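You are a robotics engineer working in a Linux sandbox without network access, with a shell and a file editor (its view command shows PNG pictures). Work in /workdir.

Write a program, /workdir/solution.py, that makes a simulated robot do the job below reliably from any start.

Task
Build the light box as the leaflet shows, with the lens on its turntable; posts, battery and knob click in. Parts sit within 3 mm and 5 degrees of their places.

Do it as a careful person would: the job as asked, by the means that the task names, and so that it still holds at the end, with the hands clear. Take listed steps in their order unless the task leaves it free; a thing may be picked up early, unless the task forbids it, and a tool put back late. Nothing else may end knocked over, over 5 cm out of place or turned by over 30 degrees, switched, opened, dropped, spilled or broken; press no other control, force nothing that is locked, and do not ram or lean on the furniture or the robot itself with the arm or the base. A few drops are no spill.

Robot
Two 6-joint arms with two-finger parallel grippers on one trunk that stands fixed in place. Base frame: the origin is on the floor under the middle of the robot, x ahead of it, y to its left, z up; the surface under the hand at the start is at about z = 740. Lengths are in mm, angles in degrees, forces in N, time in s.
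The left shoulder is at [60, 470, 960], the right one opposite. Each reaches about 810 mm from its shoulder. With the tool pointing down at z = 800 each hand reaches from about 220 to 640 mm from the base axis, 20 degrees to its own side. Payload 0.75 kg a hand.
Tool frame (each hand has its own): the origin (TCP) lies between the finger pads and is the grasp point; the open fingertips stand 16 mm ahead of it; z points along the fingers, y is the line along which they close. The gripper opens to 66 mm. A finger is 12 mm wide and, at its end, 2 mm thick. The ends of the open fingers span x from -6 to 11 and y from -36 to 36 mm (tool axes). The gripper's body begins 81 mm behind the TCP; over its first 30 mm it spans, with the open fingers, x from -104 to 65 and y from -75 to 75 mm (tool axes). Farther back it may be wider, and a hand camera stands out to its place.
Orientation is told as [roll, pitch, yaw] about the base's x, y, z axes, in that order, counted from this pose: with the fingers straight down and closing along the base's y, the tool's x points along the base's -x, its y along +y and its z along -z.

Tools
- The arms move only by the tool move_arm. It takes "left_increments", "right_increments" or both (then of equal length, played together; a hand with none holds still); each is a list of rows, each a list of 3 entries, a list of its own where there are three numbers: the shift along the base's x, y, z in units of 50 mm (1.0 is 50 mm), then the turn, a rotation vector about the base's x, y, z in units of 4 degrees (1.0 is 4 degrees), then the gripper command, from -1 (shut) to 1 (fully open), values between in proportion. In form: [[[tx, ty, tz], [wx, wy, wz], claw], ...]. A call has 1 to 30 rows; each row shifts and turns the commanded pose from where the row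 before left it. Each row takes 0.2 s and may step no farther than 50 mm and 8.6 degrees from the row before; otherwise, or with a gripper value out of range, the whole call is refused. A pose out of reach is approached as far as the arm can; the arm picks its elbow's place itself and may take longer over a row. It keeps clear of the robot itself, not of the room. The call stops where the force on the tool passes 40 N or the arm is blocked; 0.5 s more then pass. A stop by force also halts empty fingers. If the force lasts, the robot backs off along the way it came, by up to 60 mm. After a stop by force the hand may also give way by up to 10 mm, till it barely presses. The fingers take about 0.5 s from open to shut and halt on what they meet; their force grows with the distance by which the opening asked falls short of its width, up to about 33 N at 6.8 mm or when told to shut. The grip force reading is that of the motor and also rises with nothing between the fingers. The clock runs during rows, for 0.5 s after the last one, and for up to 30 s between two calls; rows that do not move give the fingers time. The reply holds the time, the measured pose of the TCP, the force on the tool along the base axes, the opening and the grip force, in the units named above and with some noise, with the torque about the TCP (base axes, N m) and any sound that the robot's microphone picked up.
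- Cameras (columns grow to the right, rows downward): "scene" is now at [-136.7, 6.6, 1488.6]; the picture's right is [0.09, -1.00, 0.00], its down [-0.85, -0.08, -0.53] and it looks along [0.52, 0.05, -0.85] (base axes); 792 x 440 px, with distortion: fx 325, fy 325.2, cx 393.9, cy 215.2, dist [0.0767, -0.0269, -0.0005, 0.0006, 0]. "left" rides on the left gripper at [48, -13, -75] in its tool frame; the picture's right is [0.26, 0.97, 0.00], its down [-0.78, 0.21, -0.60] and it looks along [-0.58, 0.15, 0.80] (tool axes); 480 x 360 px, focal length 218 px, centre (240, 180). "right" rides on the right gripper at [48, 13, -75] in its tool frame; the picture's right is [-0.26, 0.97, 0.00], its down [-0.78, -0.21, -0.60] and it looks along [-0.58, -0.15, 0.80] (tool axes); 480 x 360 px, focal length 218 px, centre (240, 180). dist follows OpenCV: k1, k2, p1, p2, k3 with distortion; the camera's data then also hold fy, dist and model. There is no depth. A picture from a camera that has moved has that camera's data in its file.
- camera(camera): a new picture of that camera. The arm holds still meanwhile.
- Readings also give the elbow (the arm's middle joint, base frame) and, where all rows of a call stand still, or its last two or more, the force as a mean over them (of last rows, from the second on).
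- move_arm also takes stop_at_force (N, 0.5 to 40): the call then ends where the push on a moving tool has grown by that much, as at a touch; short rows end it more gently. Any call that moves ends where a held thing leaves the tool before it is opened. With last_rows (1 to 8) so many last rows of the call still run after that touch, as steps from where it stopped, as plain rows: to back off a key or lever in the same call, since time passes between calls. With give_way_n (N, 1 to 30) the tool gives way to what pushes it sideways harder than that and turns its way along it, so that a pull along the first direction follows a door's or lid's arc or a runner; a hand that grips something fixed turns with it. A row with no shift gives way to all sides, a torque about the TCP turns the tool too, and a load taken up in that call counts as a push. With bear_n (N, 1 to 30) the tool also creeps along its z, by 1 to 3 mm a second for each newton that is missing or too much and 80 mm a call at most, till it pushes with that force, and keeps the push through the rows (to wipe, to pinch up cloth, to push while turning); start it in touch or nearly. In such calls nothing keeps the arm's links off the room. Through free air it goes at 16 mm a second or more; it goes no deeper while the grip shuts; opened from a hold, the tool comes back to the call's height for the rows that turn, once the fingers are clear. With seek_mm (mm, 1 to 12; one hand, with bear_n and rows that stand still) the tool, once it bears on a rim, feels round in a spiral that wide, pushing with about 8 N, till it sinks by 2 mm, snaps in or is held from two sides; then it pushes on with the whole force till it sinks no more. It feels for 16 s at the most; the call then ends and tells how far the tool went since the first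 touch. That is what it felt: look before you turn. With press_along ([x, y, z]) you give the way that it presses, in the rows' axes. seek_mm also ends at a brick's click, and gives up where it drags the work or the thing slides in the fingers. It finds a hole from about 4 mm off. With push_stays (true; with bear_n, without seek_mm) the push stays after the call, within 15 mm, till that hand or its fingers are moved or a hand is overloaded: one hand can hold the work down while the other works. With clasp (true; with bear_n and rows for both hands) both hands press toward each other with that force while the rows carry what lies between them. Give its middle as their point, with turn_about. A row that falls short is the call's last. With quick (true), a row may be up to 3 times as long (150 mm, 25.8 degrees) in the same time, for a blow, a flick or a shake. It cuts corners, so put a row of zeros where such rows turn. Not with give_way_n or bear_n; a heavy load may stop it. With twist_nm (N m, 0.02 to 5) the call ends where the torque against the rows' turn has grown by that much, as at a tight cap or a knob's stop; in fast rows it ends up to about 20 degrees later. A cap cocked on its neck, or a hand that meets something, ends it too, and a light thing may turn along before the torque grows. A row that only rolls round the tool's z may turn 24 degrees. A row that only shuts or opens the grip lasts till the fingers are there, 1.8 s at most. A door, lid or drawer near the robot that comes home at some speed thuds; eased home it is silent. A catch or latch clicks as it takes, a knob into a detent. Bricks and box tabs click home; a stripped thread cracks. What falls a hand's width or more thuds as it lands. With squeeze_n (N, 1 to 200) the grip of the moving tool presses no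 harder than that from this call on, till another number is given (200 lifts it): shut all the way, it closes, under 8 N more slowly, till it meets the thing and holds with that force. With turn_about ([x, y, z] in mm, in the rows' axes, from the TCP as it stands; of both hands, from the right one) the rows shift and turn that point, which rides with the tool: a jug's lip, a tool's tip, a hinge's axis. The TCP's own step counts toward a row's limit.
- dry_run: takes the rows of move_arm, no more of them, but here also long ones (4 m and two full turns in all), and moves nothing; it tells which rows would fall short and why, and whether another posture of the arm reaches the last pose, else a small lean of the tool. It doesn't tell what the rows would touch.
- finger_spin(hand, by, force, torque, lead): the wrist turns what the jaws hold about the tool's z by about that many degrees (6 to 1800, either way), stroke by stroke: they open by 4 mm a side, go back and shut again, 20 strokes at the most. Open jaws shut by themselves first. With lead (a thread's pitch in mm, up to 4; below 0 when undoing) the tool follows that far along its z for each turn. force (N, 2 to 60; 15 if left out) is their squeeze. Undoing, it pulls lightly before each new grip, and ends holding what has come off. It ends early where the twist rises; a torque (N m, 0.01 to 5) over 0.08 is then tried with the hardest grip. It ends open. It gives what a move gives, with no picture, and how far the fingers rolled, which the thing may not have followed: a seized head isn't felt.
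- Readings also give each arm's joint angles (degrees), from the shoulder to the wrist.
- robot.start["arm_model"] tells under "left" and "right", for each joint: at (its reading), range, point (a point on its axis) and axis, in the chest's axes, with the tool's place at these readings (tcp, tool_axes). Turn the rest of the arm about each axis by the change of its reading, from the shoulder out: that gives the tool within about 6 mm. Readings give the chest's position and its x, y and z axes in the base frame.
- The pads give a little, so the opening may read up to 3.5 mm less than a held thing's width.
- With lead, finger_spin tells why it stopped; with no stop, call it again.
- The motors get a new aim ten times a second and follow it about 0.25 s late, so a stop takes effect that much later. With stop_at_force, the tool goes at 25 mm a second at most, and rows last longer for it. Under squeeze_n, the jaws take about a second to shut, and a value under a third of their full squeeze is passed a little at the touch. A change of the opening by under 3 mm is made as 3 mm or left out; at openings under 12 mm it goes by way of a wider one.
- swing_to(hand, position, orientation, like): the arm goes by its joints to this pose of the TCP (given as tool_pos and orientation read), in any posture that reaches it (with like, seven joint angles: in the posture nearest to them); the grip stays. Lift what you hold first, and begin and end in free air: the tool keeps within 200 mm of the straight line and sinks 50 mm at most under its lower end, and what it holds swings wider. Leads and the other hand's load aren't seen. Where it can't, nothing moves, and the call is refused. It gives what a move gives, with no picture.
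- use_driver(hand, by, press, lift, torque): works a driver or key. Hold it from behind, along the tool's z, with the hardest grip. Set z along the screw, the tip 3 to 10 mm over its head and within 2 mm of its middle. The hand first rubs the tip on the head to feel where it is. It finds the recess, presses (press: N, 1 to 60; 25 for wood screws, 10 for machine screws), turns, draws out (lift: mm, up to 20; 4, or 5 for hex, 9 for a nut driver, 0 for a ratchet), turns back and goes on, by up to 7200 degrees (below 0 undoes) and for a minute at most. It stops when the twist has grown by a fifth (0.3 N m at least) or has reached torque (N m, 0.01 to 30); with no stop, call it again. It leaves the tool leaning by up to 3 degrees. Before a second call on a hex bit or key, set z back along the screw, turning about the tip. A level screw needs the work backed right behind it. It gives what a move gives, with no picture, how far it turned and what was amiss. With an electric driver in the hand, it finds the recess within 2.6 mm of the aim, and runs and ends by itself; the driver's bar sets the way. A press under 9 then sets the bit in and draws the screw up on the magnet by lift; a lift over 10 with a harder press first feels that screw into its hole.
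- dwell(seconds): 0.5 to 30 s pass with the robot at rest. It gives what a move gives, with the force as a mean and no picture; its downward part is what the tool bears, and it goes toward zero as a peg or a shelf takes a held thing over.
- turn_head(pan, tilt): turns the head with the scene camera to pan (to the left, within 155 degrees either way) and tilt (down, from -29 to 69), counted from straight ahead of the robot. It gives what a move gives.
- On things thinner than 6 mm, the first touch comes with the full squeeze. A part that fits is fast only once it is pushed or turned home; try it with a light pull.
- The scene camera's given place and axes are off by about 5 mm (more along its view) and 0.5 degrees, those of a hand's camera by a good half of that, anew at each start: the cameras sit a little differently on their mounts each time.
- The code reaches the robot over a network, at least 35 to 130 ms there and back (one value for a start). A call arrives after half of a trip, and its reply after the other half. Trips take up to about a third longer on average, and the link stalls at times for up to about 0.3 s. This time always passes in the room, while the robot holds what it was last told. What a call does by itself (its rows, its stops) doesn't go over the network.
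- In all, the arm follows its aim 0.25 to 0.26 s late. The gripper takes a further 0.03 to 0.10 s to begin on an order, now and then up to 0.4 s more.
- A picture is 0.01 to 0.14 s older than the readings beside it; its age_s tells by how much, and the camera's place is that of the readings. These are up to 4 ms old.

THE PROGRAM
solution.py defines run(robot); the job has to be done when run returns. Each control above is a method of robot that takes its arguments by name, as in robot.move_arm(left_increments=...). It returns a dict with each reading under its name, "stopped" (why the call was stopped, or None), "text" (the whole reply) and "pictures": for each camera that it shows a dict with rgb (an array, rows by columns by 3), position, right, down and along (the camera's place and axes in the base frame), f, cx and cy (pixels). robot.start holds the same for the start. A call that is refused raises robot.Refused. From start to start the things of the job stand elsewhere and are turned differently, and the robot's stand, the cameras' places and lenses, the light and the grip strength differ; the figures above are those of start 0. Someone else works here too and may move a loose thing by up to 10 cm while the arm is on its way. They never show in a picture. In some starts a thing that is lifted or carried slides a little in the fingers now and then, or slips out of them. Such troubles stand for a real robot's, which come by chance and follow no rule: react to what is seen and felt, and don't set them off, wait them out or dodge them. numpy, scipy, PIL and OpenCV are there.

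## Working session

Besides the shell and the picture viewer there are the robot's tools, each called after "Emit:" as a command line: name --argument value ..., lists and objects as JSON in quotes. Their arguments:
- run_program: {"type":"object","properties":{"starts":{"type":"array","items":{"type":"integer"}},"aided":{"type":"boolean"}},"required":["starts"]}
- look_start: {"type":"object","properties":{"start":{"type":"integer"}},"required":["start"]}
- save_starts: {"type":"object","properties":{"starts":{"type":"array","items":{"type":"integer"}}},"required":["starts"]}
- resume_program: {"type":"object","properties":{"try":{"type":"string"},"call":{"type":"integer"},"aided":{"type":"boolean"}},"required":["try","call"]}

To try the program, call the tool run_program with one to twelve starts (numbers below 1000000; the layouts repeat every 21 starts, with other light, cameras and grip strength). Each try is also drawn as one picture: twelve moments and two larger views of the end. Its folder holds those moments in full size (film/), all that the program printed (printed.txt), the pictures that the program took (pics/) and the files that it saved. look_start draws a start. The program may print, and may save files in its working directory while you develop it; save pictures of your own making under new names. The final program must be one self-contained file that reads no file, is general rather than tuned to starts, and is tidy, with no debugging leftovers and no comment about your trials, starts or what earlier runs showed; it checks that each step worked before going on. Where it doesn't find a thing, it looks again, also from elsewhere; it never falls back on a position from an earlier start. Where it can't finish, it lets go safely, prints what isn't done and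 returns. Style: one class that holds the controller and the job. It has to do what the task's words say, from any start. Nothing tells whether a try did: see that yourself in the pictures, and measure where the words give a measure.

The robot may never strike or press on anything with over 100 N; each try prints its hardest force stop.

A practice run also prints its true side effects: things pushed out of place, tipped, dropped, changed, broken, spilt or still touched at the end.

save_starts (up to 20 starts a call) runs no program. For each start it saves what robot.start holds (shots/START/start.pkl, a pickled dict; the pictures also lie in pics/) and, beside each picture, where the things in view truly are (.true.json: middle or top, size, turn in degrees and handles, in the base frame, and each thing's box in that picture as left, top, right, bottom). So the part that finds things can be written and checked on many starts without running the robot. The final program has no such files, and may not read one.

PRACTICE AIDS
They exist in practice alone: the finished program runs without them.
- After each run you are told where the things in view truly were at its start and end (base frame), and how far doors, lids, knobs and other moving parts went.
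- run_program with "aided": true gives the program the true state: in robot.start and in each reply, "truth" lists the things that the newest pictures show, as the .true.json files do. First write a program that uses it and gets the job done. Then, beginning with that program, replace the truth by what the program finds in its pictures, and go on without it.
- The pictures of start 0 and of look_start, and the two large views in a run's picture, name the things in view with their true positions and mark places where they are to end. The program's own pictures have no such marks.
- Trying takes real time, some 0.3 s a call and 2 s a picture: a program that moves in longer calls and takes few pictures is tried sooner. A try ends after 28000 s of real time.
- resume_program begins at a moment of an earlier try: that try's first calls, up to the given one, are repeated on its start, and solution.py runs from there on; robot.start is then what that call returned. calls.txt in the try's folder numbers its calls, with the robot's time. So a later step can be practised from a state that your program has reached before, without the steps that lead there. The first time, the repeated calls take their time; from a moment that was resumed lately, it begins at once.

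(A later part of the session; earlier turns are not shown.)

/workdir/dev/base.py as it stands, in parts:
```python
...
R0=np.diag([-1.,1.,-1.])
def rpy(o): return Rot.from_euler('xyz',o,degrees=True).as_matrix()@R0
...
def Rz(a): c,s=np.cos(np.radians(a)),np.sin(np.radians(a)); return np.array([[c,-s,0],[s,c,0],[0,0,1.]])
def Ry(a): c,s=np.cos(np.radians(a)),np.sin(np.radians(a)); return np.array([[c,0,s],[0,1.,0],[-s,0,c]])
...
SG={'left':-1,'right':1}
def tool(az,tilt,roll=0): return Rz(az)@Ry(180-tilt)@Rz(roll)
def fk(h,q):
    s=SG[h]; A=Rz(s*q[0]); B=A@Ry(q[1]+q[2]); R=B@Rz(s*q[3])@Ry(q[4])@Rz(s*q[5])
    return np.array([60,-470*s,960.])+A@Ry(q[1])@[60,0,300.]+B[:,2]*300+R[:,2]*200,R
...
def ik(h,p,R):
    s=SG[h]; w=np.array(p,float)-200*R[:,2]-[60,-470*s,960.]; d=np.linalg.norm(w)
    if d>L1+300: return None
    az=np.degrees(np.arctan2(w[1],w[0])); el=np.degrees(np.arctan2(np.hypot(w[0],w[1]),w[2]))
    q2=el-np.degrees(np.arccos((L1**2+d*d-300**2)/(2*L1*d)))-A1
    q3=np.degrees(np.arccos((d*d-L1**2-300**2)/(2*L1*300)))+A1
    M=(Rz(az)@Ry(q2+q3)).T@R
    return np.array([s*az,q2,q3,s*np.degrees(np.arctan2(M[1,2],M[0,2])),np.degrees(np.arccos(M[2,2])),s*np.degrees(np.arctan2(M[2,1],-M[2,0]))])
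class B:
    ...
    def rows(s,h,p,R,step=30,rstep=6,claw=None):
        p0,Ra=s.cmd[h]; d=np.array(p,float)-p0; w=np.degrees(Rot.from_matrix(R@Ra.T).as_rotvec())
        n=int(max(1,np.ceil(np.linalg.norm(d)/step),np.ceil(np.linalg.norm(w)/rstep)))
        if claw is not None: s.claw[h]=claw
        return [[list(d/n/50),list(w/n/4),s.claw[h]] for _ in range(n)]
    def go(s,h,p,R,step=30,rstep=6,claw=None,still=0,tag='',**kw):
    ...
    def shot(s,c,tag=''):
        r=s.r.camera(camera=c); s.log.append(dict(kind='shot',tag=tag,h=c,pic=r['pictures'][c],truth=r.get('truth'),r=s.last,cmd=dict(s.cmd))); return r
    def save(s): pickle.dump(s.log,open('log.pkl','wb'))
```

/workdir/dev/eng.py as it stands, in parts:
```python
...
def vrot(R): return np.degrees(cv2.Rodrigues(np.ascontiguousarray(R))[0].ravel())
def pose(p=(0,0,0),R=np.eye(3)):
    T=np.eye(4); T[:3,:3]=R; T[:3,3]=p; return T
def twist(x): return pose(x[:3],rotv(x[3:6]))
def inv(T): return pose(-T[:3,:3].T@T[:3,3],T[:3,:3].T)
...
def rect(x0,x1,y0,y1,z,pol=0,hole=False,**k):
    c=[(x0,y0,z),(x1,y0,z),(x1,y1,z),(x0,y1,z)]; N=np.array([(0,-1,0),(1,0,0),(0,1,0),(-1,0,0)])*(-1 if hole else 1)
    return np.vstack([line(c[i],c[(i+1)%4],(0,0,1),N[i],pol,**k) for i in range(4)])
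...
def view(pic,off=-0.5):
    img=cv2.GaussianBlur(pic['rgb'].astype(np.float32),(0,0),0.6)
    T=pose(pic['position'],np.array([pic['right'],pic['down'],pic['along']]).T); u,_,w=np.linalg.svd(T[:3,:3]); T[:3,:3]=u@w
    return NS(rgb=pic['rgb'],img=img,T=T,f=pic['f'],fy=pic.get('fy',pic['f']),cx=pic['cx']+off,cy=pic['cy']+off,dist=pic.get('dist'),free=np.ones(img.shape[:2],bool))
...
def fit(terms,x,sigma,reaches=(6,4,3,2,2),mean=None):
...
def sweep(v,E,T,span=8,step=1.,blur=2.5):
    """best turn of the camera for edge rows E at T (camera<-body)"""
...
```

```bash
cd /workdir
python3 - <<'E'
import sys; sys.path.insert(0,'dev')
from base import *
from eng import *
np.set_printoptions(precision=4,suppress=True,linewidth=200)
for h in SG:
    Ms=[]
    for s in range(24):
        st=pickle.load(open(f'shots/{s}/start.pkl','rb'))
        Ms.append(inv(pose(st[h+'_tool_pos'],rpy(st[h+'_orientation'])))@view(st['pictures'][h]).T)
    print(np.mean(Ms,0)[:3],np.std(Ms,0)[:3])
E
cat > dev/core0.py <<'E'
from scipy.optimize import least_squares
def deck_edges(a=110,b=95,c=6.3): return np.vstack([rect(-a,a,-a,a,0,1,step=6)]+[rect(x-c,x+c,y-c,y+c,0,1,True,n=3,trim=1.5) for x in(-b,b) for y in(-b,b)])
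def Q(r,h): return np.array(r[h+'_joint angles'])[[0,1,3,4,5,6]]
class C(B):
    def __init__(s,robot,D):
        B.__init__(s,robot); s.TD=pose([*D,768]); s.x={h:np.zeros(12) for h in SG}; s.obs={h:[] for h in SG}
        s.M={h:inv(pose(*s.pose(h)))@view(robot.start['pictures'][h]).T for h in SG}
        for h in SG: s.cmd[h]=[s.cmd[h][0]+[0,0,4],R0]
    def err(s,h,q,x): return pose(*fk(h,q+x[:6]))@inv(pose(*fk(h,q)))
    def cam(s,h,q,T,x): return s.err(h,q,x)@T@inv(s.M[h])@twist(x[6:12])@s.M[h]
    def true(s,h): return s.err(h,Q(s.last,h),s.x[h])@pose(*s.pose(h))
    def toread(s,h,T):
        q=ik(h,T[:3,3],T[:3,:3])
        if q is None: print('UNREACHABLE',T[:3,3]); return None
        return pose(*fk(h,q-s.x[h][:6]))
    def to(s,h,p,R,settle=0,joint=False,**k):
        T=s.toread(h,pose(p,R))
        if T is None: return
        if joint:
            q0=ik(h,*s.cmd[h]); q1=ik(h,T[:3,3],T[:3,:3]); P=[fk(h,q0+(q1-q0)*t) for t in np.linspace(0,1,201)]; rows=[]; a=P[0]
            for i,c in enumerate(P):
                d=c[0]-a[0]; w=vrot(c[1]@a[1].T)
                if np.linalg.norm(d)>30 or np.linalg.norm(w)>6.5 or i==200: rows.append([list(d/50),list(w/4),s.claw[h]]); a=c
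            for i in range(0,len(rows),30):
                s.last=s.r.move_arm(**{h+'_increments':rows[i:i+30]})
                if s.last['stopped']: print('STOP',s.last['stopped'])
            s.cmd[h]=[T[:3,3],T[:3,:3]]
            s.log.append(dict(kind='move',tag='j',h=h,cmd=s.cmd[h],r=s.last))
        else: s.go(h,T[:3,3],T[:3,:3],**k)
        for _ in range(settle):
            e=p-s.true(h)[:3,3]; s.go(h,s.cmd[h][0]+e,s.cmd[h][1],still=1)
    def calib(s,h):
        sg=SG[h]
        for az,tilt,dist in ((0,20,330),(80,-5,330),(45,30,270),(20,-5,300),(85,25,330)):
            R=tool(sg*az,tilt); p=s.TD[:3,3]-dist*(R@np.array([-0.35,-0.15*sg,0.92]))-R@[48,13*sg,-75]
            if p[1]>s.TD[1,3]+60: p[2]=max(p[2],975)
            if ik(h,p,R) is None: continue
            s.go(h,p,R,still=1); v=view(s.shot(h,'cal')['pictures'][h]); q=Q(s.last,h)
            v.free=cv2.dilate((v.img.mean(2)<45).astype(np.uint8),np.ones((7,7)))==0
            v.free[:175]=True
            T,sc=sweep(v,deck_edges()[::2],inv(s.cam(h,q,v.T,s.x[h]))@s.TD)
            x,st,cov=fit([(v,deck_edges(),lambda x:T@twist(x))],np.zeros(6),[20,20,20,5,5,5],(8,6,4,3,2,2))
            s.obs[h].append((q,v.T,T@twist(x),np.linalg.cholesky(np.linalg.inv(cov)).T))
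            def res(x):
                r=[x[:6]/[1,1,1,3,3,5],x[6:9]/3,x[9:]/.3]
                for q,Tc,T,L in s.obs[h]:
                    D=inv(T)@inv(s.cam(h,q,Tc,x))@s.TD; r.append(L@np.r_[D[:3,3],vrot(D[:3,:3])])
                return np.concatenate(r)
            o=least_squares(res,s.x[h]); s.x[h]=o.x; print('cal',h,st,np.round(o.x,2),o.cost)
    def pic(s,c,tag):
        s.shot(c,tag); e=s.log[-1]; v=view(e['pic'])
        e['T']=s.cam(c,Q(s.last,c),v.T,s.x[c]) if c in SG else v.T
        e['hands']={h:s.true(h) for h in SG}; e['x']=dict(s.x); e['TD']=s.TD
    def aim(s,h,target,az,tilt,dist,tag,u=(-0.35,-0.15,0.92)):
        sg=SG[h]; R=tool(az,tilt); p=np.array(target)-dist*(R@(np.array(u)*[1,sg,1]))-R@[48,13*sg,-75]
        s.to(h,p,R,still=1); s.pic(h,tag)
    def grip(s,h,c): s.go(h,*s.cmd[h],claw=c,still=1)
E
cat > dev/e3.py <<'E'
import sys
def run(robot):
    sys.stdout=open('out.txt','w')
    try: run2(robot)
    finally: sys.stdout.flush(); sys.stdout=sys.__stdout__
def run2(robot):
    b=C(robot,(440,-15)); part=int(round(robot.start['pictures']['scene']['f']*10))
    mode=0 if abs(robot.start['pictures']['scene']['f']-325.0)<.05 else 1
    home={h:np.array([300,-400*SG[h],1050.]) for h in SG}
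    try:
        b.go('left',home['left'],R0); b.calib('right'); b.go('right',home['right'],R0); b.calib('left'); b.go('left',home['left'],R0)
        robot.turn_head(pan=0,tilt=45); b.pic('scene','all')
        if mode==0:
            for h in SG:
                b.to(h,[420,-200*SG[h],1100],tool(0,60))
                for g in (1,.5,0,-.4,-.7,-1):
                    b.grip(h,g); b.pic(h,'fing')
                b.grip(h,1); b.to(h,home[h],R0)
            # gripper shape
            b.to('right',[400,-200,1000],tool(90,55))
            for az,tilt,g in ((0,0,1),(-90,0,1),(90,0,1),(-90,0,-1),(0,0,-1)):
                b.to('left',[400,90,1030],tool(az,tilt),joint=True); b.grip('left',g); b.pic('right','gripper'); b.pic('scene','gripper')
            b.to('left',[400,60,1060],tool(-90,70),joint=True); b.pic('right','gripper'); b.pic('scene','gripper')
            b.to('left',home['left'],R0,joint=True); b.grip('left',1); b.to('right',[400,-200,950],tool(45,10))
            for tg,az,tilt,d,tag in [((440,-150,768),45,-10,150,'console'),((440,-150,768),100,15,150,'console'),((410,-150,768),0,10,130,'console'),((440,-15,768),50,25,125,'pin'),((345,-110,768),30,0,120,'hole'),
                    ((420,-245,760),70,-5,135,'rail'),((420,-245,760),0,15,135,'rail'),((450,-245,760),90,25,140,'rail'),((420,-350,760),90,20,135,'bar'),((316,-245,760),20,20,135,'turn'),((316,-373,770),0,20,160,'lens'),((592,-127,757),20,25,140,'knob')]:
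                b.aim('right',tg,az,tilt,d,tag)
            b.to('right',home['right'],R0)
            for tg,az,tilt,d,tag in [((335,330,905),-10,0,130,'post'),((335,330,905),-45,30,130,'post'),((335,270,830),0,40,170,'post')]:
                b.aim('left',tg,az,tilt,d,tag)
        else:
            show=np.array([400,-20,1030.])
            def present(h,R,tag,rolls=(0,)):
                o='left' if h=='right' else 'right'
                b.to(h,show,R,joint=True); b.pic(h,tag)
                for az,tilt,d in ((90,50,165),(45,60,165),(75,80,150)):
                    b.aim(o,show+(0,0,-60*(tag=='post')),SG[o]*az,tilt,d,tag)
                b.to(o,home[o],R0,joint=True)
            for h,p,R,w,tag,Rs in [('right',(316,-245,773),tool(40,10),1,'turn',tool(90,60)),('right',(316,-373,785),tool(20,10),1,'lens',tool(90,60)),('right',(592,-127,768),tool(30,25),.3,'knob',tool(90,60)),
                                ('right',(500,-220,767),tool(0,10),.2,'rail',tool(90,60)),('right',(500,-325,767),tool(0,10),.3,'bar',tool(90,60)),
                                ('left',(602,124,771),tool(0,35),1,'batt',tool(-70,45)),('left',(335,330,890),tool(0,30),.3,'post',tool(-45,40)),('left',(480,305,885),tool(0,20),-.3,'panel',tool(-20,20))]:
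                p=np.array(p,float); up=np.array([0,0,1.])
                if tag=='batt': continue
                b.to(h,[p[0]-30,p[1],1000],R,claw=w); b.to(h,p+up*45,R,still=1,settle=1); b.pic(h,tag+'pre'); b.to(h,p,R,step=12,still=1,settle=2); b.pic(h,tag+'at'); b.grip(h,-1); b.grip(h,-1); b.pic(h,tag+'shut'); c=b.cmd[h]
                b.to(h,p+up*50,R,step=10); b.to(h,[p[0]-20,p[1],1090 if h=='left' else 1000],R); b.pic(h,tag+'up')
                present(h,Rs,tag) if tag!='panel' else b.pic('scene',tag)
                b.to(h,[p[0]-20,p[1],1090 if h=='left' else 1000],R,joint=True); b.to(h,p+up*50,R,settle=1); b.to(h,p+up*12,R,step=12,settle=2); b.go(h,b.cmd[h][0]-up*13,b.cmd[h][1],step=4,still=1); b.grip(h,w); b.to(h,p+up*60,R); b.to(h,home[h],R0)
    finally: b.save()
E
cat dev/base.py dev/eng.py dev/core0.py dev/e3.py > solution.py; python3 -c "
import pickle; print([pickle.load(open(f'shots/{s}/start.pkl','rb'))['pictures']['scene']['f'] for s in (0,21,42)])"
```

```text
[[  0.2566  -0.7757  -0.5766  48.308 ]
 [  0.9665   0.206    0.153  -12.8422]
 [  0.0001  -0.5965   0.8026 -74.3673]] [[0.001  0.0007 0.0011 0.3065]
 [0.0003 0.001  0.0008 0.3208]
 [0.0007 0.001  0.0008 0.1783]]
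[[ -0.2556  -0.776   -0.5767  48.3111]
 [  0.9668  -0.205   -0.1526  12.6646]
 [  0.0001  -0.5965   0.8026 -74.5745]] [[0.0008 0.0007 0.0009 0.5879]
 [0.0002 0.0009 0.0008 0.5859]
 [0.0009 0.0008 0.0006 0.1937]]
[325.0, 328.8, 292.5]
```

Emit:
run_program --starts '[0,21]' --aided true

```text
start 0: the program ran to its end; ended at 144 s after 107 calls; force stops 0; side effects: none; picture: runs/006_start0/film.png
truly, at the start (base frame, mm): backdrop panel middle [500.0, 185.0, 819.0], turned 0.0 degrees; diffuser panel middle [500.0, 245.0, 819.0], turned 0.0 degrees; diffuser panel middle [500.0, 305.0, 819.0], turned 0.0 degrees; turntable middle [316.0, -245.0, 760.0], turned -123.0 degrees; red ringed lens middle [316.0, -373.0, 771.0], turned -4.0 degrees; top rail middle [500.0, -220.0, 759.0], turned -90.0 degrees; light bar middle [500.0, -325.0, 754.0], turned 0.0 degrees; top rail middle [500.0, -270.0, 759.0], turned -90.0 degrees; light bar middle [500.0, -380.0, 754.0], turned 0.0 degrees; grooved post middle [335.0, 150.0, 833.0], turned -90.0 degrees; grooved post middle [335.0, 210.0, 833.0], turned -90.0 degrees; grooved post middle [335.0, 270.0, 833.0], turned -90.0 degrees; grooved post middle [335.0, 330.0, 833.0], turned -90.0 degrees; lamp battery middle [602.0, 124.0, 761.0], turned 178.0 degrees; dimmer knob middle [592.0, -127.0, 757.0], turned 3.0 degrees; light box deck middle [440.0, -38.0, 764.0], turned -90.0 degrees
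truly, at the end (base frame, mm): backdrop panel middle [500.0, 185.0, 819.0], turned 0.0 degrees; diffuser panel middle [500.0, 245.0, 819.0], turned 0.0 degrees; diffuser panel middle [500.0, 305.0, 819.0], turned 0.0 degrees; turntable middle [316.0, -245.0, 760.0], turned -123.0 degrees; red ringed lens middle [316.0, -373.0, 771.0], turned -4.0 degrees; top rail middle [500.0, -220.0, 759.0], turned -90.0 degrees; light bar middle [500.0, -325.0, 754.0], turned 0.0 degrees; top rail middle [500.0, -270.0, 759.0], turned -90.0 degrees; light bar middle [500.0, -380.0, 754.0], turned 0.0 degrees; grooved post middle [335.0, 150.0, 833.0], turned -90.0 degrees; grooved post middle [335.0, 210.0, 833.0], turned -90.0 degrees; grooved post middle [335.0, 270.0, 833.0], turned -90.0 degrees; grooved post middle [335.0, 330.0, 833.0], turned -90.0 degrees; lamp battery middle [602.0, 124.0, 761.0], turned 178.0 degrees; dimmer knob middle [592.0, -127.0, 757.0], turned 3.0 degrees; light box work board middle [460.0, -15.0, 759.0], turned -90.0 degrees

start 21: the program ran to its end; ended at 377 s after 242 calls; force stops 5, the hardest at 54 N; side effects: none; picture: runs/006_start21/film.png
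truly, at the start (base frame, mm): backdrop panel middle [500.0, 185.0, 819.0], turned 0.0 degrees; diffuser panel middle [500.0, 245.0, 819.0], turned 0.0 degrees; diffuser panel middle [500.0, 305.0, 819.0], turned 0.0 degrees; turntable middle [316.0, -245.0, 760.0], turned -123.0 degrees; red ringed lens middle [316.0, -373.0, 771.0], turned -4.0 degrees; top rail middle [500.0, -220.0, 759.0], turned -90.0 degrees; light bar middle [500.0, -325.0, 754.0], turned 0.0 degrees; top rail middle [500.0, -270.0, 759.0], turned -90.0 degrees; light bar middle [500.0, -380.0, 754.0], turned 0.0 degrees; grooved post middle [335.0, 150.0, 833.0], turned -90.0 degrees; grooved post middle [335.0, 210.0, 833.0], turned -90.0 degrees; grooved post middle [335.0, 270.0, 833.0], turned -90.0 degrees; grooved post middle [335.0, 330.0, 833.0], turned -90.0 degrees; lamp battery middle [602.0, 124.0, 761.0], turned 178.0 degrees; dimmer knob middle [592.0, -127.0, 757.0], turned 3.0 degrees; light box work board middle [460.0, -15.0, 759.0], turned -90.0 degrees
truly, at the end (base frame, mm): backdrop panel middle [508.0, 236.0, 819.0], turned -3.0 degrees; diffuser panel middle [512.0, 297.0, 819.0], turned -3.0 degrees; diffuser panel middle [514.0, 357.0, 819.0], turned -3.0 degrees; turntable middle [304.0, -183.0, 760.0], turned -126.0 degrees; red ringed lens middle [318.0, -314.0, 771.0], turned -22.0 degrees; top rail middle [470.0, -126.0, 759.0], turned -93.0 degrees; light bar middle [472.0, -247.0, 754.0], turned -2.0 degrees; top rail middle [480.0, -169.0, 759.0], turned -95.0 degrees; light bar middle [475.0, -330.0, 754.0], turned -7.0 degrees; grooved post middle [342.0, 209.0, 833.0], turned -94.0 degrees; grooved post middle [344.0, 269.0, 833.0], turned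 -95.0 degrees; grooved post middle [347.0, 329.0, 833.0], turned -92.0 degrees; grooved post middle [350.0, 389.0, 833.0], turned -91.0 degrees; lamp battery middle [607.0, 171.0, 761.0], turned 175.0 degrees; dimmer knob middle [562.0, -24.0, 757.0], turned 10.0 degrees; light box deck middle [438.0, 18.0, 764.0], turned -93.0 degrees
```

```bash
cd /workdir; grep -n -E "^cal |UNREA" runs/006_start0/out.txt | cut -c1-200 | tail -8; grep -v "^cal" runs/006_start21/out.txt | sed -n '12,100p' | cut -c1-170
```

```text
3:cal right [(196, np.float64(0.9795918367346939), np.float64(0.29362762814128757))] [-0.02  0.16  0.19 -1.12 -0.22 -4.7   0.03 -0.34  0.25 -0.01 -0.01 -0.02] 0.5598300117337608
5:cal right [(193, np.float64(0.9689119170984456), np.float64(0.16720044636974668))] [ 0.18  0.15  0.33 -1.21 -0.38 -4.46 -1.48 -1.23  0.22  0.07  0.1  -0.02] 1.1100043217609505
7:cal right [(181, np.float64(0.8342541436464088), np.float64(0.2688197921180817))] [ 0.28  0.2   0.11 -1.26 -0.2  -4.4  -1.9  -2.08  1.14  0.    0.22 -0.02] 8.340322901307317
9:cal right [(195, np.float64(0.9487179487179487), np.float64(0.32887295659143057))] [ 0.32  0.1   0.19 -1.29 -0.22 -4.38 -1.97 -2.54  1.76 -0.06  0.25 -0.  ] 13.294029211806984
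12:cal left [(191, np.float64(0.9581151832460733), np.float64(0.2683563849555786))] [-0.94 -0.53  0.03  2.97  1.43 -2.77 -0.5   1.54 -0.06  0.05  0.05  0.01] 1.5541924534567106
14:cal left [(162, np.float64(1.0), np.float64(0.09147562677087642))] [-1.15 -0.32 -0.49  2.73  1.87 -3.02  2.42  0.98  0.46  0.42  0.18  0.01] 6.570241866867378
16:cal left [(196, np.float64(0.9948979591836735), np.float64(0.15794135791741423))] [-1.04  0.14 -0.5   2.54  1.51 -2.81  2.18  2.29 -2.95  0.52  0.07  0.01] 20.297075497600023
 right cmd [ 316.9 -244.1  819.7] [  1.7 -10.1  33.8] got [316.1, -244.1, 821.3] [2.1, -9.9, 34.3] F [0.5, -0.1, 1.6] gap 66.1 t 35.8 
 right cmd [ 317.6 -244.1  818.2] [  1.7 -10.1  33.8] got [316.6, -244.9, 820.2] [2.1, -9.9, 34.3] F [0.0, -0.1, 2.1] gap 66.1 t 36.9 
 right cmd [ 317.5 -244.5  774.6] [  1.5 -10.1  33.7] got [317.7, -246.3, 777.8] [1.8, -10.0, 33.8] F [1.1, 0.2, 2.2] gap 66.1 t 38.6 
 right cmd [ 317.2 -242.5  771.5] [  1.5 -10.1  33.7] got [315.7, -244.6, 772.9] [1.8, -9.8, 33.8] F [-0.2, 0.1, 2.5] gap 66.1 t 39.6 
 right cmd [ 319.  -242.4  773.2] [  1.5 -10.1  33.7] got [315.3, -245.0, 772.7] [1.7, -9.6, 34.0] F [-1.5, -1.1, 0.4] gap 66.1 t 40.7 
 right cmd [ 319.  -242.4  773.2] [  1.5 -10.1  33.7] got [315.3, -245.0, 772.8] [1.7, -9.5, 34.2] F [-1.9, -1.8, -0.5] gap 56.3 t 42.5 
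 right cmd [ 319.  -242.4  773.2] [  1.5 -10.1  33.7] got [315.4, -245.0, 772.8] [1.7, -9.5, 34.2] F [-1.3, -0.9, 0.3] gap 56.3 t 43.5 
 right cmd [ 316.8 -244.1  824.8] [  1.7 -10.1  33.8] got [310.1, -249.2, 817.2] [1.7, -8.3, 34.2] F [0.2, 1.1, -4.7] gap 56.3 t 45.5 
 right cmd [ 294.6 -243.4 1001.9] [  2.2 -10.   34.4] got [294.6, -244.9, 992.5] [2.2, -8.3, 34.2] F [0.7, 0.6, -3.1] gap 56.3 t 47.4 
 left cmd [ 386.9   43.1 1065.1] [  0.4 -48.4 -88.8] got [388.0, 45.4, 1058.8] [-0.7, -47.4, -88.0] F [-4.0, 3.6, -1.5] gap 66.1 t 55.0 
 left cmd [ 331.2   14.4 1060.8] [ -1.1 -61.1 -45.9] got [331.7, 13.2, 1052.5] [-0.8, -59.9, -46.8] F [2.8, -3.8, -0.4] gap 66.1 t 57.6 
 left cmd [ 364.5   35.3 1025.3] [ -4.  -77.3 -72.1] got [341.7, 19.0, 1039.9] [-3.2, -64.2, -53.2] F [2.3, -5.2, -1.5] gap 66.1 t 59.0 
 right cmd [ 316.8 -244.1  824.8] [  1.7 -10.1  33.8] got [315.1, -243.1, 827.5] [2.2, -9.8, 34.3] F [0.2, 0.1, 0.9] gap 56.3 t 64.9 
 right cmd [ 318.5 -245.   822.1] [  1.7 -10.1  33.8] got [317.1, -245.4, 824.5] [1.9, -9.8, 34.0] F [1.2, 0.3, 2.4] gap 56.3 t 66.0 
 right cmd [ 317.3 -244.4  786.7] [  1.6 -10.1  33.7] got [316.9, -245.7, 788.5] [1.8, -9.8, 33.9] F [0.2, 0.2, 1.3] gap 56.3 t 67.2 
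 right cmd [ 317.7 -243.   784.8] [  1.6 -10.1  33.7] got [316.2, -246.4, 784.5] [1.7, -9.5, 33.9] F [-0.9, -0.5, 1.4] gap 56.3 t 68.2 
 right cmd [ 318.8 -241.   787. ] [  1.6 -10.1  33.7] got [315.3, -244.8, 785.0] [1.8, -9.4, 33.8] F [-2.8, -1.2, 0.2] gap 56.3 t 69.2 
 right cmd [ 318.8 -241.   774. ] [  1.6 -10.1  33.7] got [315.8, -244.7, 776.2] [1.7, -9.3, 33.9] F [-2.0, -1.1, 2.2] gap 56.3 t 70.9 
 right cmd [ 318.8 -241.   774. ] [  1.6 -10.1  33.7] got [316.0, -244.6, 776.2] [1.7, -9.3, 34.0] F [-2.4, -2.3, 2.0] gap 66.1 t 71.9 
 right cmd [ 316.7 -244.   834.8] [  1.8 -10.1  33.8] got [311.5, -248.4, 828.0] [1.8, -8.4, 34.1] F [0.6, -0.1, -2.2] gap 66.1 t 73.1 
 right cmd [ 299.  -397.1 1051.7] [ 1.3  0.3 -5. ] got [298.8, -397.5, 1047.8] [1.1, 1.3, -4.5] F [0.9, 0.5, -2.5] gap 66.1 t 75.7 
 right cmd [ 285.  -370.4 1001.7] [  2.2 -10.   14.4] got [284.2, -371.0, 1002.5] [2.4, -9.1, 14.1] F [3.2, 1.6, 0.3] gap 66.1 t 77.1 
 right cmd [ 317.  -372.2  831.5] [  1.7 -10.1  13.7] got [317.4, -372.4, 835.3] [1.9, -10.1, 14.1] F [-0.8, 0.3, 2.6] gap 66.1 t 79.1 
 right cmd [ 316.5 -371.9  827.7] [  1.7 -10.1  13.7] got [317.7, -372.6, 831.6] [1.9, -10.1, 14.0] F [0.4, -1.0, 2.0] gap 66.1 t 80.2 
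 right cmd [ 317.5 -372.9  786.4] [  1.5 -10.1  13.6] got [317.5, -374.0, 790.5] [1.8, -10.0, 14.1] F [0.6, 0.5, 1.7] gap 66.1 t 81.9 
 right cmd [ 317.4 -371.6  782.2] [  1.5 -10.1  13.6] got [317.9, -373.6, 786.8] [1.8, -10.1, 14.0] F [1.3, 0.3, 1.9] gap 66.1 t 82.9 
 right cmd [ 317.1 -370.9  781.8] [  1.5 -10.1  13.6] got [317.1, -372.9, 786.5] [1.9, -10.1, 13.8] F [0.8, 0.6, 3.2] gap 66.1 t 84.0 
 right cmd [ 317.1 -370.9  781.8] [  1.5 -10.1  13.6] got [317.7, -372.7, 785.8] [1.8, -10.2, 13.4] F [0.2, -0.7, 5.7] gap 47.6 t 85.8 
 right cmd [ 317.1 -370.9  781.8] [  1.5 -10.1  13.6] got [317.7, -372.7, 785.7] [1.8, -10.2, 13.4] F [-0.2, -0.5, 6.2] gap 47.6 t 86.8 
 right cmd [ 316.9 -372.1  836.5] [  1.7 -10.1  13.7] got [311.1, -374.2, 830.7] [1.6, -8.5, 14.0] F [0.3, -0.3, -5.6] gap 47.6 t 88.8 
 right cmd [ 295.1 -370.5 1001.7] [  2.2 -10.   14.4] got [294.5, -373.2, 996.0] [2.1, -8.4, 14.6] F [0.8, 1.7, -3.1] gap 47.6 t 90.7 
 left cmd [ 386.9   43.1 1065.1] [  0.4 -48.4 -88.8] got [406.1, -123.3, 1045.2] [55.6, -79.3, -147.4] F [-12.7, 28.9, -2.1] gap 65.1 t 96.9 
 left cmd [ 331.2   14.4 1060.8] [ -1.1 -61.1 -45.9] got [394.9, -126.4, 1041.4] [111.3, -72.4, -156.0] F [5.4, 14.0, 0.2] gap 66.1 t 100.0 
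 left cmd [ 364.5   35.3 1025.3] [ -4.  -77.3 -72.1] got [385.7, -126.1, 1035.2] [149.9, -60.2, 135.5] F [-4.6, 9.0, 12.3] gap 66.1 t 102.1 
 right cmd [ 316.9 -372.1  836.5] [  1.7 -10.1  13.7] got [367.7, -423.2, 835.2] [-4.2, -9.6, 12.0] F [1.0, 1.4, 0.0] gap 47.6 t 111.0 
 right cmd [ 265.9 -321.4  837.7] [  1.7 -10.1  13.7] got [316.3, -375.3, 830.8] [-4.4, -9.0, 11.8] F [3.9, 1.8, -4.9] gap 47.6 t 112.4 
 right cmd [ 317.4 -372.7  798.4] [  1.5 -10.1  13.7] got [364.8, -425.3, 795.3] [-4.6, -8.9, 11.6] F [-3.5, -0.6, 0.7] gap 47.6 t 114.4 
 right cmd [ 269.5 -320.4  801.4] [  1.5 -10.1  13.7] got [321.0, -374.3, 794.6] [-4.9, -8.8, 11.7] F [3.7, 1.0, -5.7] gap 47.6 t 115.8 
 right cmd [ 265.2 -318.9  804.9] [  1.5 -10.1  13.7] got [318.2, -373.3, 797.4] [-4.9, -8.9, 11.8] F [3.1, 2.1, -5.0] gap 47.6 t 116.8 
 right cmd [ 265.2 -318.9  791.9] [  1.5 -10.1  13.7] got [318.9, -372.0, 790.8] [-4.8, -9.7, 11.6] F [0.5, -0.4, 6.6] gap 47.6 t 118.5 
 right cmd [ 265.2 -318.9  791.9] [  1.5 -10.1  13.7] got [318.9, -371.2, 790.7] [-4.5, -9.9, 11.7] F [0.0, -0.4, -0.3] gap 65.8 t 119.7 
 right cmd [ 316.8 -372.   846.5] [  1.8 -10.1  13.8] got [364.8, -425.4, 838.8] [-4.6, -8.3, 11.8] F [0.3, -1.3, -4.6] gap 65.8 t 121.1 
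 right cmd [ 299.  -397.1 1051.7] [ 1.3  0.3 -5. ] got [348.7, -449.8, 1042.6] [-5.7, 1.9, -6.5] F [1.8, 0.7, -2.2] gap 65.8 t 123.2 
 right cmd [ 561.7 -126.8 1002.9] [  3.7 -24.9  24. ] got [612.6, -181.0, 990.3] [-1.8, -23.3, 21.7] F [-8.4, -3.9, -2.3] gap 42.7 t 126.4 
 right cmd [ 593.3 -127.4  816. ] [  3.6 -24.9  23.4] got [640.5, -179.7, 805.7] [-2.1, -23.3, 21.6] F [-6.5, -3.8, 0.5] gap 42.7 t 128.6 
 right cmd [545.7 -75.1 825.9] [  3.6 -24.9  23.4] got [591.2, -131.1, 796.6] [-2.5, -22.2, 21.6] F [8.3, 6.6, -3.1] gap 42.7 t 130.0 
 right cmd [ 593.6 -127.5  770.9] [  3.5 -25.   23.4] got [638.9, -174.1, 768.1] [-2.3, -23.7, 22.7] F [-13.1, -5.3, 10.1] gap 42.7 t 132.6 
 right cmd [547.9 -81.  773.5] [  3.5 -25.   23.4] got [622.3, -167.1, 768.4] [-2.2, -25.1, 18.0] F [11.8, 0.6, 5.1] gap 42.0 t 134.0 
 right cmd [518.8 -41.7 775.5] [  3.5 -25.   23.4] got [590.6, -121.4, 772.0] [-2.5, -24.6, 18.8] F [2.0, -6.6, 8.7] gap 41.6 t 135.2 
 right cmd [518.8 -41.7 775.5] [  3.5 -25.   23.4] got [569.3, -94.2, 768.2] [-2.1, -23.9, 21.6] F [-3.6, -3.1, 2.1] gap 0.0 t 136.6 
 right cmd [518.8 -41.7 775.5] [  3.5 -25.   23.4] got [569.4, -94.2, 768.1] [-2.1, -23.9, 21.6] F [-4.1, -4.0, 2.0] gap 0.0 t 137.6 
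 right cmd [ 593.2 -127.4  821. ] [  3.6 -24.9  23.5] got [641.3, -183.6, 804.0] [-2.1, -23.0, 21.4] F [-4.7, -3.5, -0.2] gap 0.0 t 141.0 
 right cmd [ 571.7 -126.8 1002.9] [  3.6 -24.9  24. ] got [625.0, -181.2, 978.0] [-2.3, -22.4, 21.8] F [-1.6, -0.5, -2.6] gap 0.0 t 143.2 
 left cmd [ 386.9   43.1 1065.1] [  0.4 -48.4 -88.8] got [408.6, -137.4, 1025.0] [0.1, -79.4, -110.8] F [-10.3, 20.6, -2.6] gap 64.0 t 149.7 
 left cmd [ 331.2   14.4 1060.8] [ -1.1 -61.1 -45.9] got [326.4, -182.2, 1007.4] [90.6, -83.2, -161.4] F [3.1, -7.3, -2.7] gap 66.1 t 152.4 
 left cmd [ 364.5   35.3 1025.3] [ -4.  -77.3 -72.1] got [355.1, -161.3, 986.9] [144.2, -69.7, 117.0] F [-7.1, 6.5, 2.1] gap 65.8 t 154.5 
 right cmd [ 593.2 -127.4  821. ] [  3.6 -24.9  23.5] got [644.6, -181.1, 815.1] [-2.0, -23.9, 21.7] F [-1.4, 0.1, 2.6] gap 0.0 t 163.7 
 right cmd [541.5 -73.7 826.5] [  3.6 -24.9  23.5] got [589.8, -130.6, 799.6] [-2.6, -22.0, 21.8] F [9.0, 6.1, -2.9] gap 0.0 t 165.1 
 right cmd [ 593.5 -127.5  782.9] [  3.5 -25.   23.4] got [641.1, -182.4, 773.1] [-2.2, -23.4, 21.4] F [-7.6, -4.1, 2.2] gap 0.0 t 167.3 
 right cmd [545.6 -72.6 792.5] [  3.5 -25.   23.4] got [594.6, -135.4, 766.1] [-2.7, -22.4, 21.4] F [8.9, 4.5, -2.6] gap 0.0 t 168.7 
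 right cmd [544.1 -64.7 808.8] [  3.5 -25.   23.4] got [587.6, -123.6, 776.2] [-2.9, -21.8, 22.0] F [1.1, 0.2, -3.9] gap 0.0 t 169.8 
 right cmd [544.1 -64.7 795.8] [  3.5 -25.   23.4] got [592.1, -120.0, 781.6] [-2.5, -23.1, 21.8] F [-1.7, -0.4, 0.9] gap 0.0 t 171.4 
 right cmd [544.1 -64.7 795.8] [  3.5 -25.   23.4] got [592.5, -120.1, 781.9] [-2.5, -23.2, 21.7] F [-3.8, -2.7, 1.2] gap 42.3 t 172.6 
 right cmd [ 593.1 -127.3  831. ] [  3.6 -24.9  23.5] got [643.1, -182.7, 812.3] [-2.3, -23.2, 21.4] F [-5.0, -3.1, 0.6] gap 42.3 t 173.8 
 right cmd [ 299.  -397.1 1051.7] [ 1.3  0.3 -5. ] got [356.6, -447.9, 1044.6] [-5.2, 1.2, -6.7] F [5.0, -0.4, 1.7] gap 42.3 t 177.7 
 right cmd [ 469.2 -219.  1002.1] [ 2.  -9.3 -5.4] got [518.9, -270.5, 994.7] [-4.6, -7.9, -7.0] F [-2.5, -0.7, -0.5] gap 39.5 t 180.2 
 right cmd [ 500.6 -219.5  814.2] [ 1.9 -9.5 -6. ] got [550.6, -271.3, 809.5] [-4.5, -8.4, -7.5] F [-2.6, -0.1, 1.9] gap 39.5 t 182.4 
 right cmd [ 450.2 -167.7  818.6] [ 1.9 -9.5 -6. ] got [497.6, -224.7, 800.6] [-5.6, -7.4, -7.6] F [5.9, 3.7, -1.8] gap 39.5 t 183.8 
 right cmd [ 500.9 -219.7  769.1] [ 1.8 -9.5 -6.1] got [543.6, -268.2, 766.8] [-5.0, -7.9, -5.7] F [-15.9, -5.7, 13.4] gap 38.5 t 186.3 
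 right cmd [ 457.8 -171.1  771.2] [ 1.8 -9.5 -6.1] got [524.5, -251.7, 767.1] [-4.7, -9.7, -10.8] F [10.3, -3.5, 7.5] gap 38.8 t 187.8 
 right cmd [ 433.7 -139.   772.9] [ 1.8 -9.5 -6.1] got [501.3, -216.3, 767.3] [-4.8, -9.7, -10.2] F [6.7, -3.7, 4.8] gap 38.8 t 189.0 
 right cmd [ 433.7 -139.   772.9] [ 1.8 -9.5 -6.1] got [492.0, -204.5, 765.9] [-5.0, -9.4, -8.5] F [4.3, -1.7, 3.6] gap 17.1 t 190.4 
 right cmd [ 433.7 -139.   772.9] [ 1.8 -9.5 -6.1] got [491.9, -204.5, 765.9] [-5.0, -9.4, -8.5] F [4.1, 0.0, 3.0] gap 17.1 t 191.4 
 right cmd [ 500.5 -219.5  819.2] [ 1.9 -9.5 -6. ] got [543.9, -275.6, 796.1] [-5.7, -7.1, -7.6] F [0.6, 0.0, -3.6] gap 16.8 t 194.6 
 right cmd [ 479.2 -219.  1002.1] [ 2.  -9.3 -5.4] got [532.0, -274.6, 977.4] [-5.4, -7.1, -7.4] F [2.0, 0.2, -2.7] gap 16.8 t 196.6 
 left cmd [ 386.9   43.1 1065.1] [  0.4 -48.4 -88.8] got [403.0, -121.9, 1008.3] [-27.4, -72.9, -87.1] F [-6.5, 15.4, -1.3] gap 65.1 t 204.2 
 left cmd [ 331.2   14.4 1060.8] [ -1.1 -61.1 -45.9] got [313.8, -170.5, 992.2] [0.7, -85.1, -76.5] F [4.4, -6.7, -2.6] gap 66.1 t 206.9 
 left cmd [ 364.5   35.3 1025.3] [ -4.  -77.3 -72.1] got [338.3, -149.8, 972.7] [145.5, -77.3, 109.7] F [-5.6, 5.4, 2.5] gap 66.1 t 209.1 
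 right cmd [ 500.5 -219.5  819.2] [ 1.9 -9.5 -6. ] got [549.1, -270.8, 815.2] [-4.2, -8.7, -7.5] F [0.6, 0.1, 0.4] gap 16.8 t 219.1 
 right cmd [ 451.6 -168.2  822.9] [ 1.9 -9.5 -6. ] got [499.4, -224.6, 803.9] [-5.5, -7.4, -7.5] F [6.2, 4.3, -3.2] gap 16.8 t 220.5 
 right cmd [ 500.8 -219.6  781.1] [ 1.8 -9.5 -6. ] got [545.5, -269.9, 773.9] [-4.5, -8.2, -7.9] F [-6.0, -1.5, 3.6] gap 16.8 t 222.6 
 right cmd [ 455.8 -169.3  788.2] [ 1.8 -9.5 -6. ] got [499.9, -224.8, 768.5] [-5.6, -7.5, -7.4] F [6.2, 4.3, -4.1] gap 16.8 t 224.0 
 right cmd [ 456.2 -163.9  800.5] [ 1.8 -9.5 -6. ] got [500.3, -224.7, 777.3] [-6.0, -7.4, -7.5] F [0.5, -0.2, -3.1] gap 16.8 t 225.0 
 right cmd [ 456.2 -163.9  787.5] [ 1.8 -9.5 -6. ] got [503.6, -221.9, 777.5] [-5.1, -8.2, -7.8] F [-0.8, -1.0, 0.1] gap 16.8 t 226.7 
 right cmd [ 456.2 -163.9  787.5] [ 1.8 -9.5 -6. ] got [504.1, -221.4, 777.6] [-4.9, -8.4, -7.8] F [-1.4, -1.7, 0.1] gap 39.9 t 227.9 
 right cmd [ 500.4 -219.4  829.2] [ 1.9 -9.5 -5.9] got [544.6, -277.4, 805.5] [-5.7, -7.1, -7.8] F [1.0, 0.1, -2.8] gap 39.9 t 229.1 
 right cmd [ 299.  -397.1 1051.7] [ 1.3  0.3 -5. ] got [356.3, -450.3, 1044.0] [-5.2, 1.3, -6.7] F [3.1, 0.1, 0.0] gap 39.9 t 232.1 
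 right cmd [ 469.4 -323.6 1002.1] [ 2.1 -9.6 -5.5] got [516.6, -375.4, 993.0] [-4.4, -8.4, -7.1] F [-5.3, -1.1, -1.2] gap 43.0 t 234.3 
 right cmd [ 500.8 -324.7  814.1] [ 1.9 -9.7 -6.1] got [551.3, -375.9, 808.4] [-4.3, -8.9, -7.5] F [-0.9, -0.3, 1.3] gap 43.0 t 236.5 
```

View /workdir/runs/006_start21/film.png

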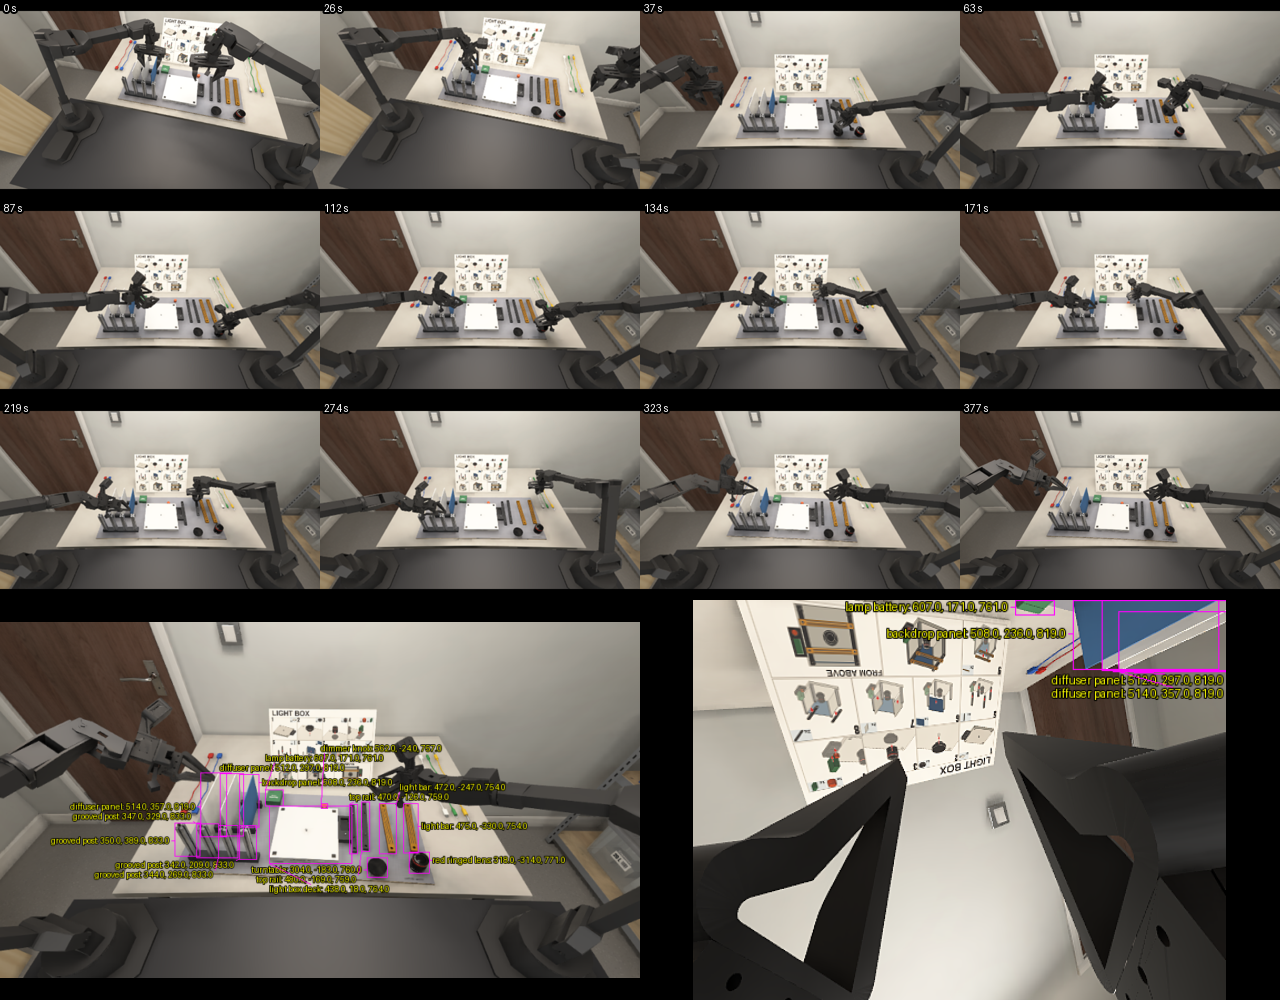

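```bash
cd /workdir
cat > dev/dump.py <<'E'
import sys,pickle,cv2,numpy as np
# dump.py run out scale cols tagprefix[,..] [first:last]
L=[e for e in pickle.load(open(f'runs/{sys.argv[1]}/log.pkl','rb')) if e['kind']=='shot']
sc=float(sys.argv[3]); cols=int(sys.argv[4]); tags=tuple(sys.argv[5].split(','))
S=[(i,e) for i,e in enumerate(L) if e['tag'].startswith(tags)]
if len(sys.argv)>6: S=eval('S[%s]'%sys.argv[6])
ims=[]
for i,e in S:
    im=e['pic']['rgb'][...,::-1]
    im=im[::-1,::-1] if e['h']!='scene' else im[:360,156:636]
    im=(255*(im/255.)**0.7).astype(np.uint8)
    im=cv2.resize(im,None,fx=sc,fy=sc,interpolation=cv2.INTER_CUBIC); cv2.putText(im,f"{i} {e['h']} {e['tag']}",(4,16),0,.55,(0,255,255),1); ims.append(im)
while len(ims)%cols: ims.append(ims[0]*0)
cv2.imwrite(sys.argv[2],np.vstack([np.hstack(ims[i:i+cols]) for i in range(0,len(ims),cols)]))
E
python3 dev/dump.py 006_start0 pics/a.png 1 4 gripper; python3 dev/dump.py 006_start0 pics/b.png 1.3 3 console,pin,hole,rail,bar
```

```text
(no output)
```

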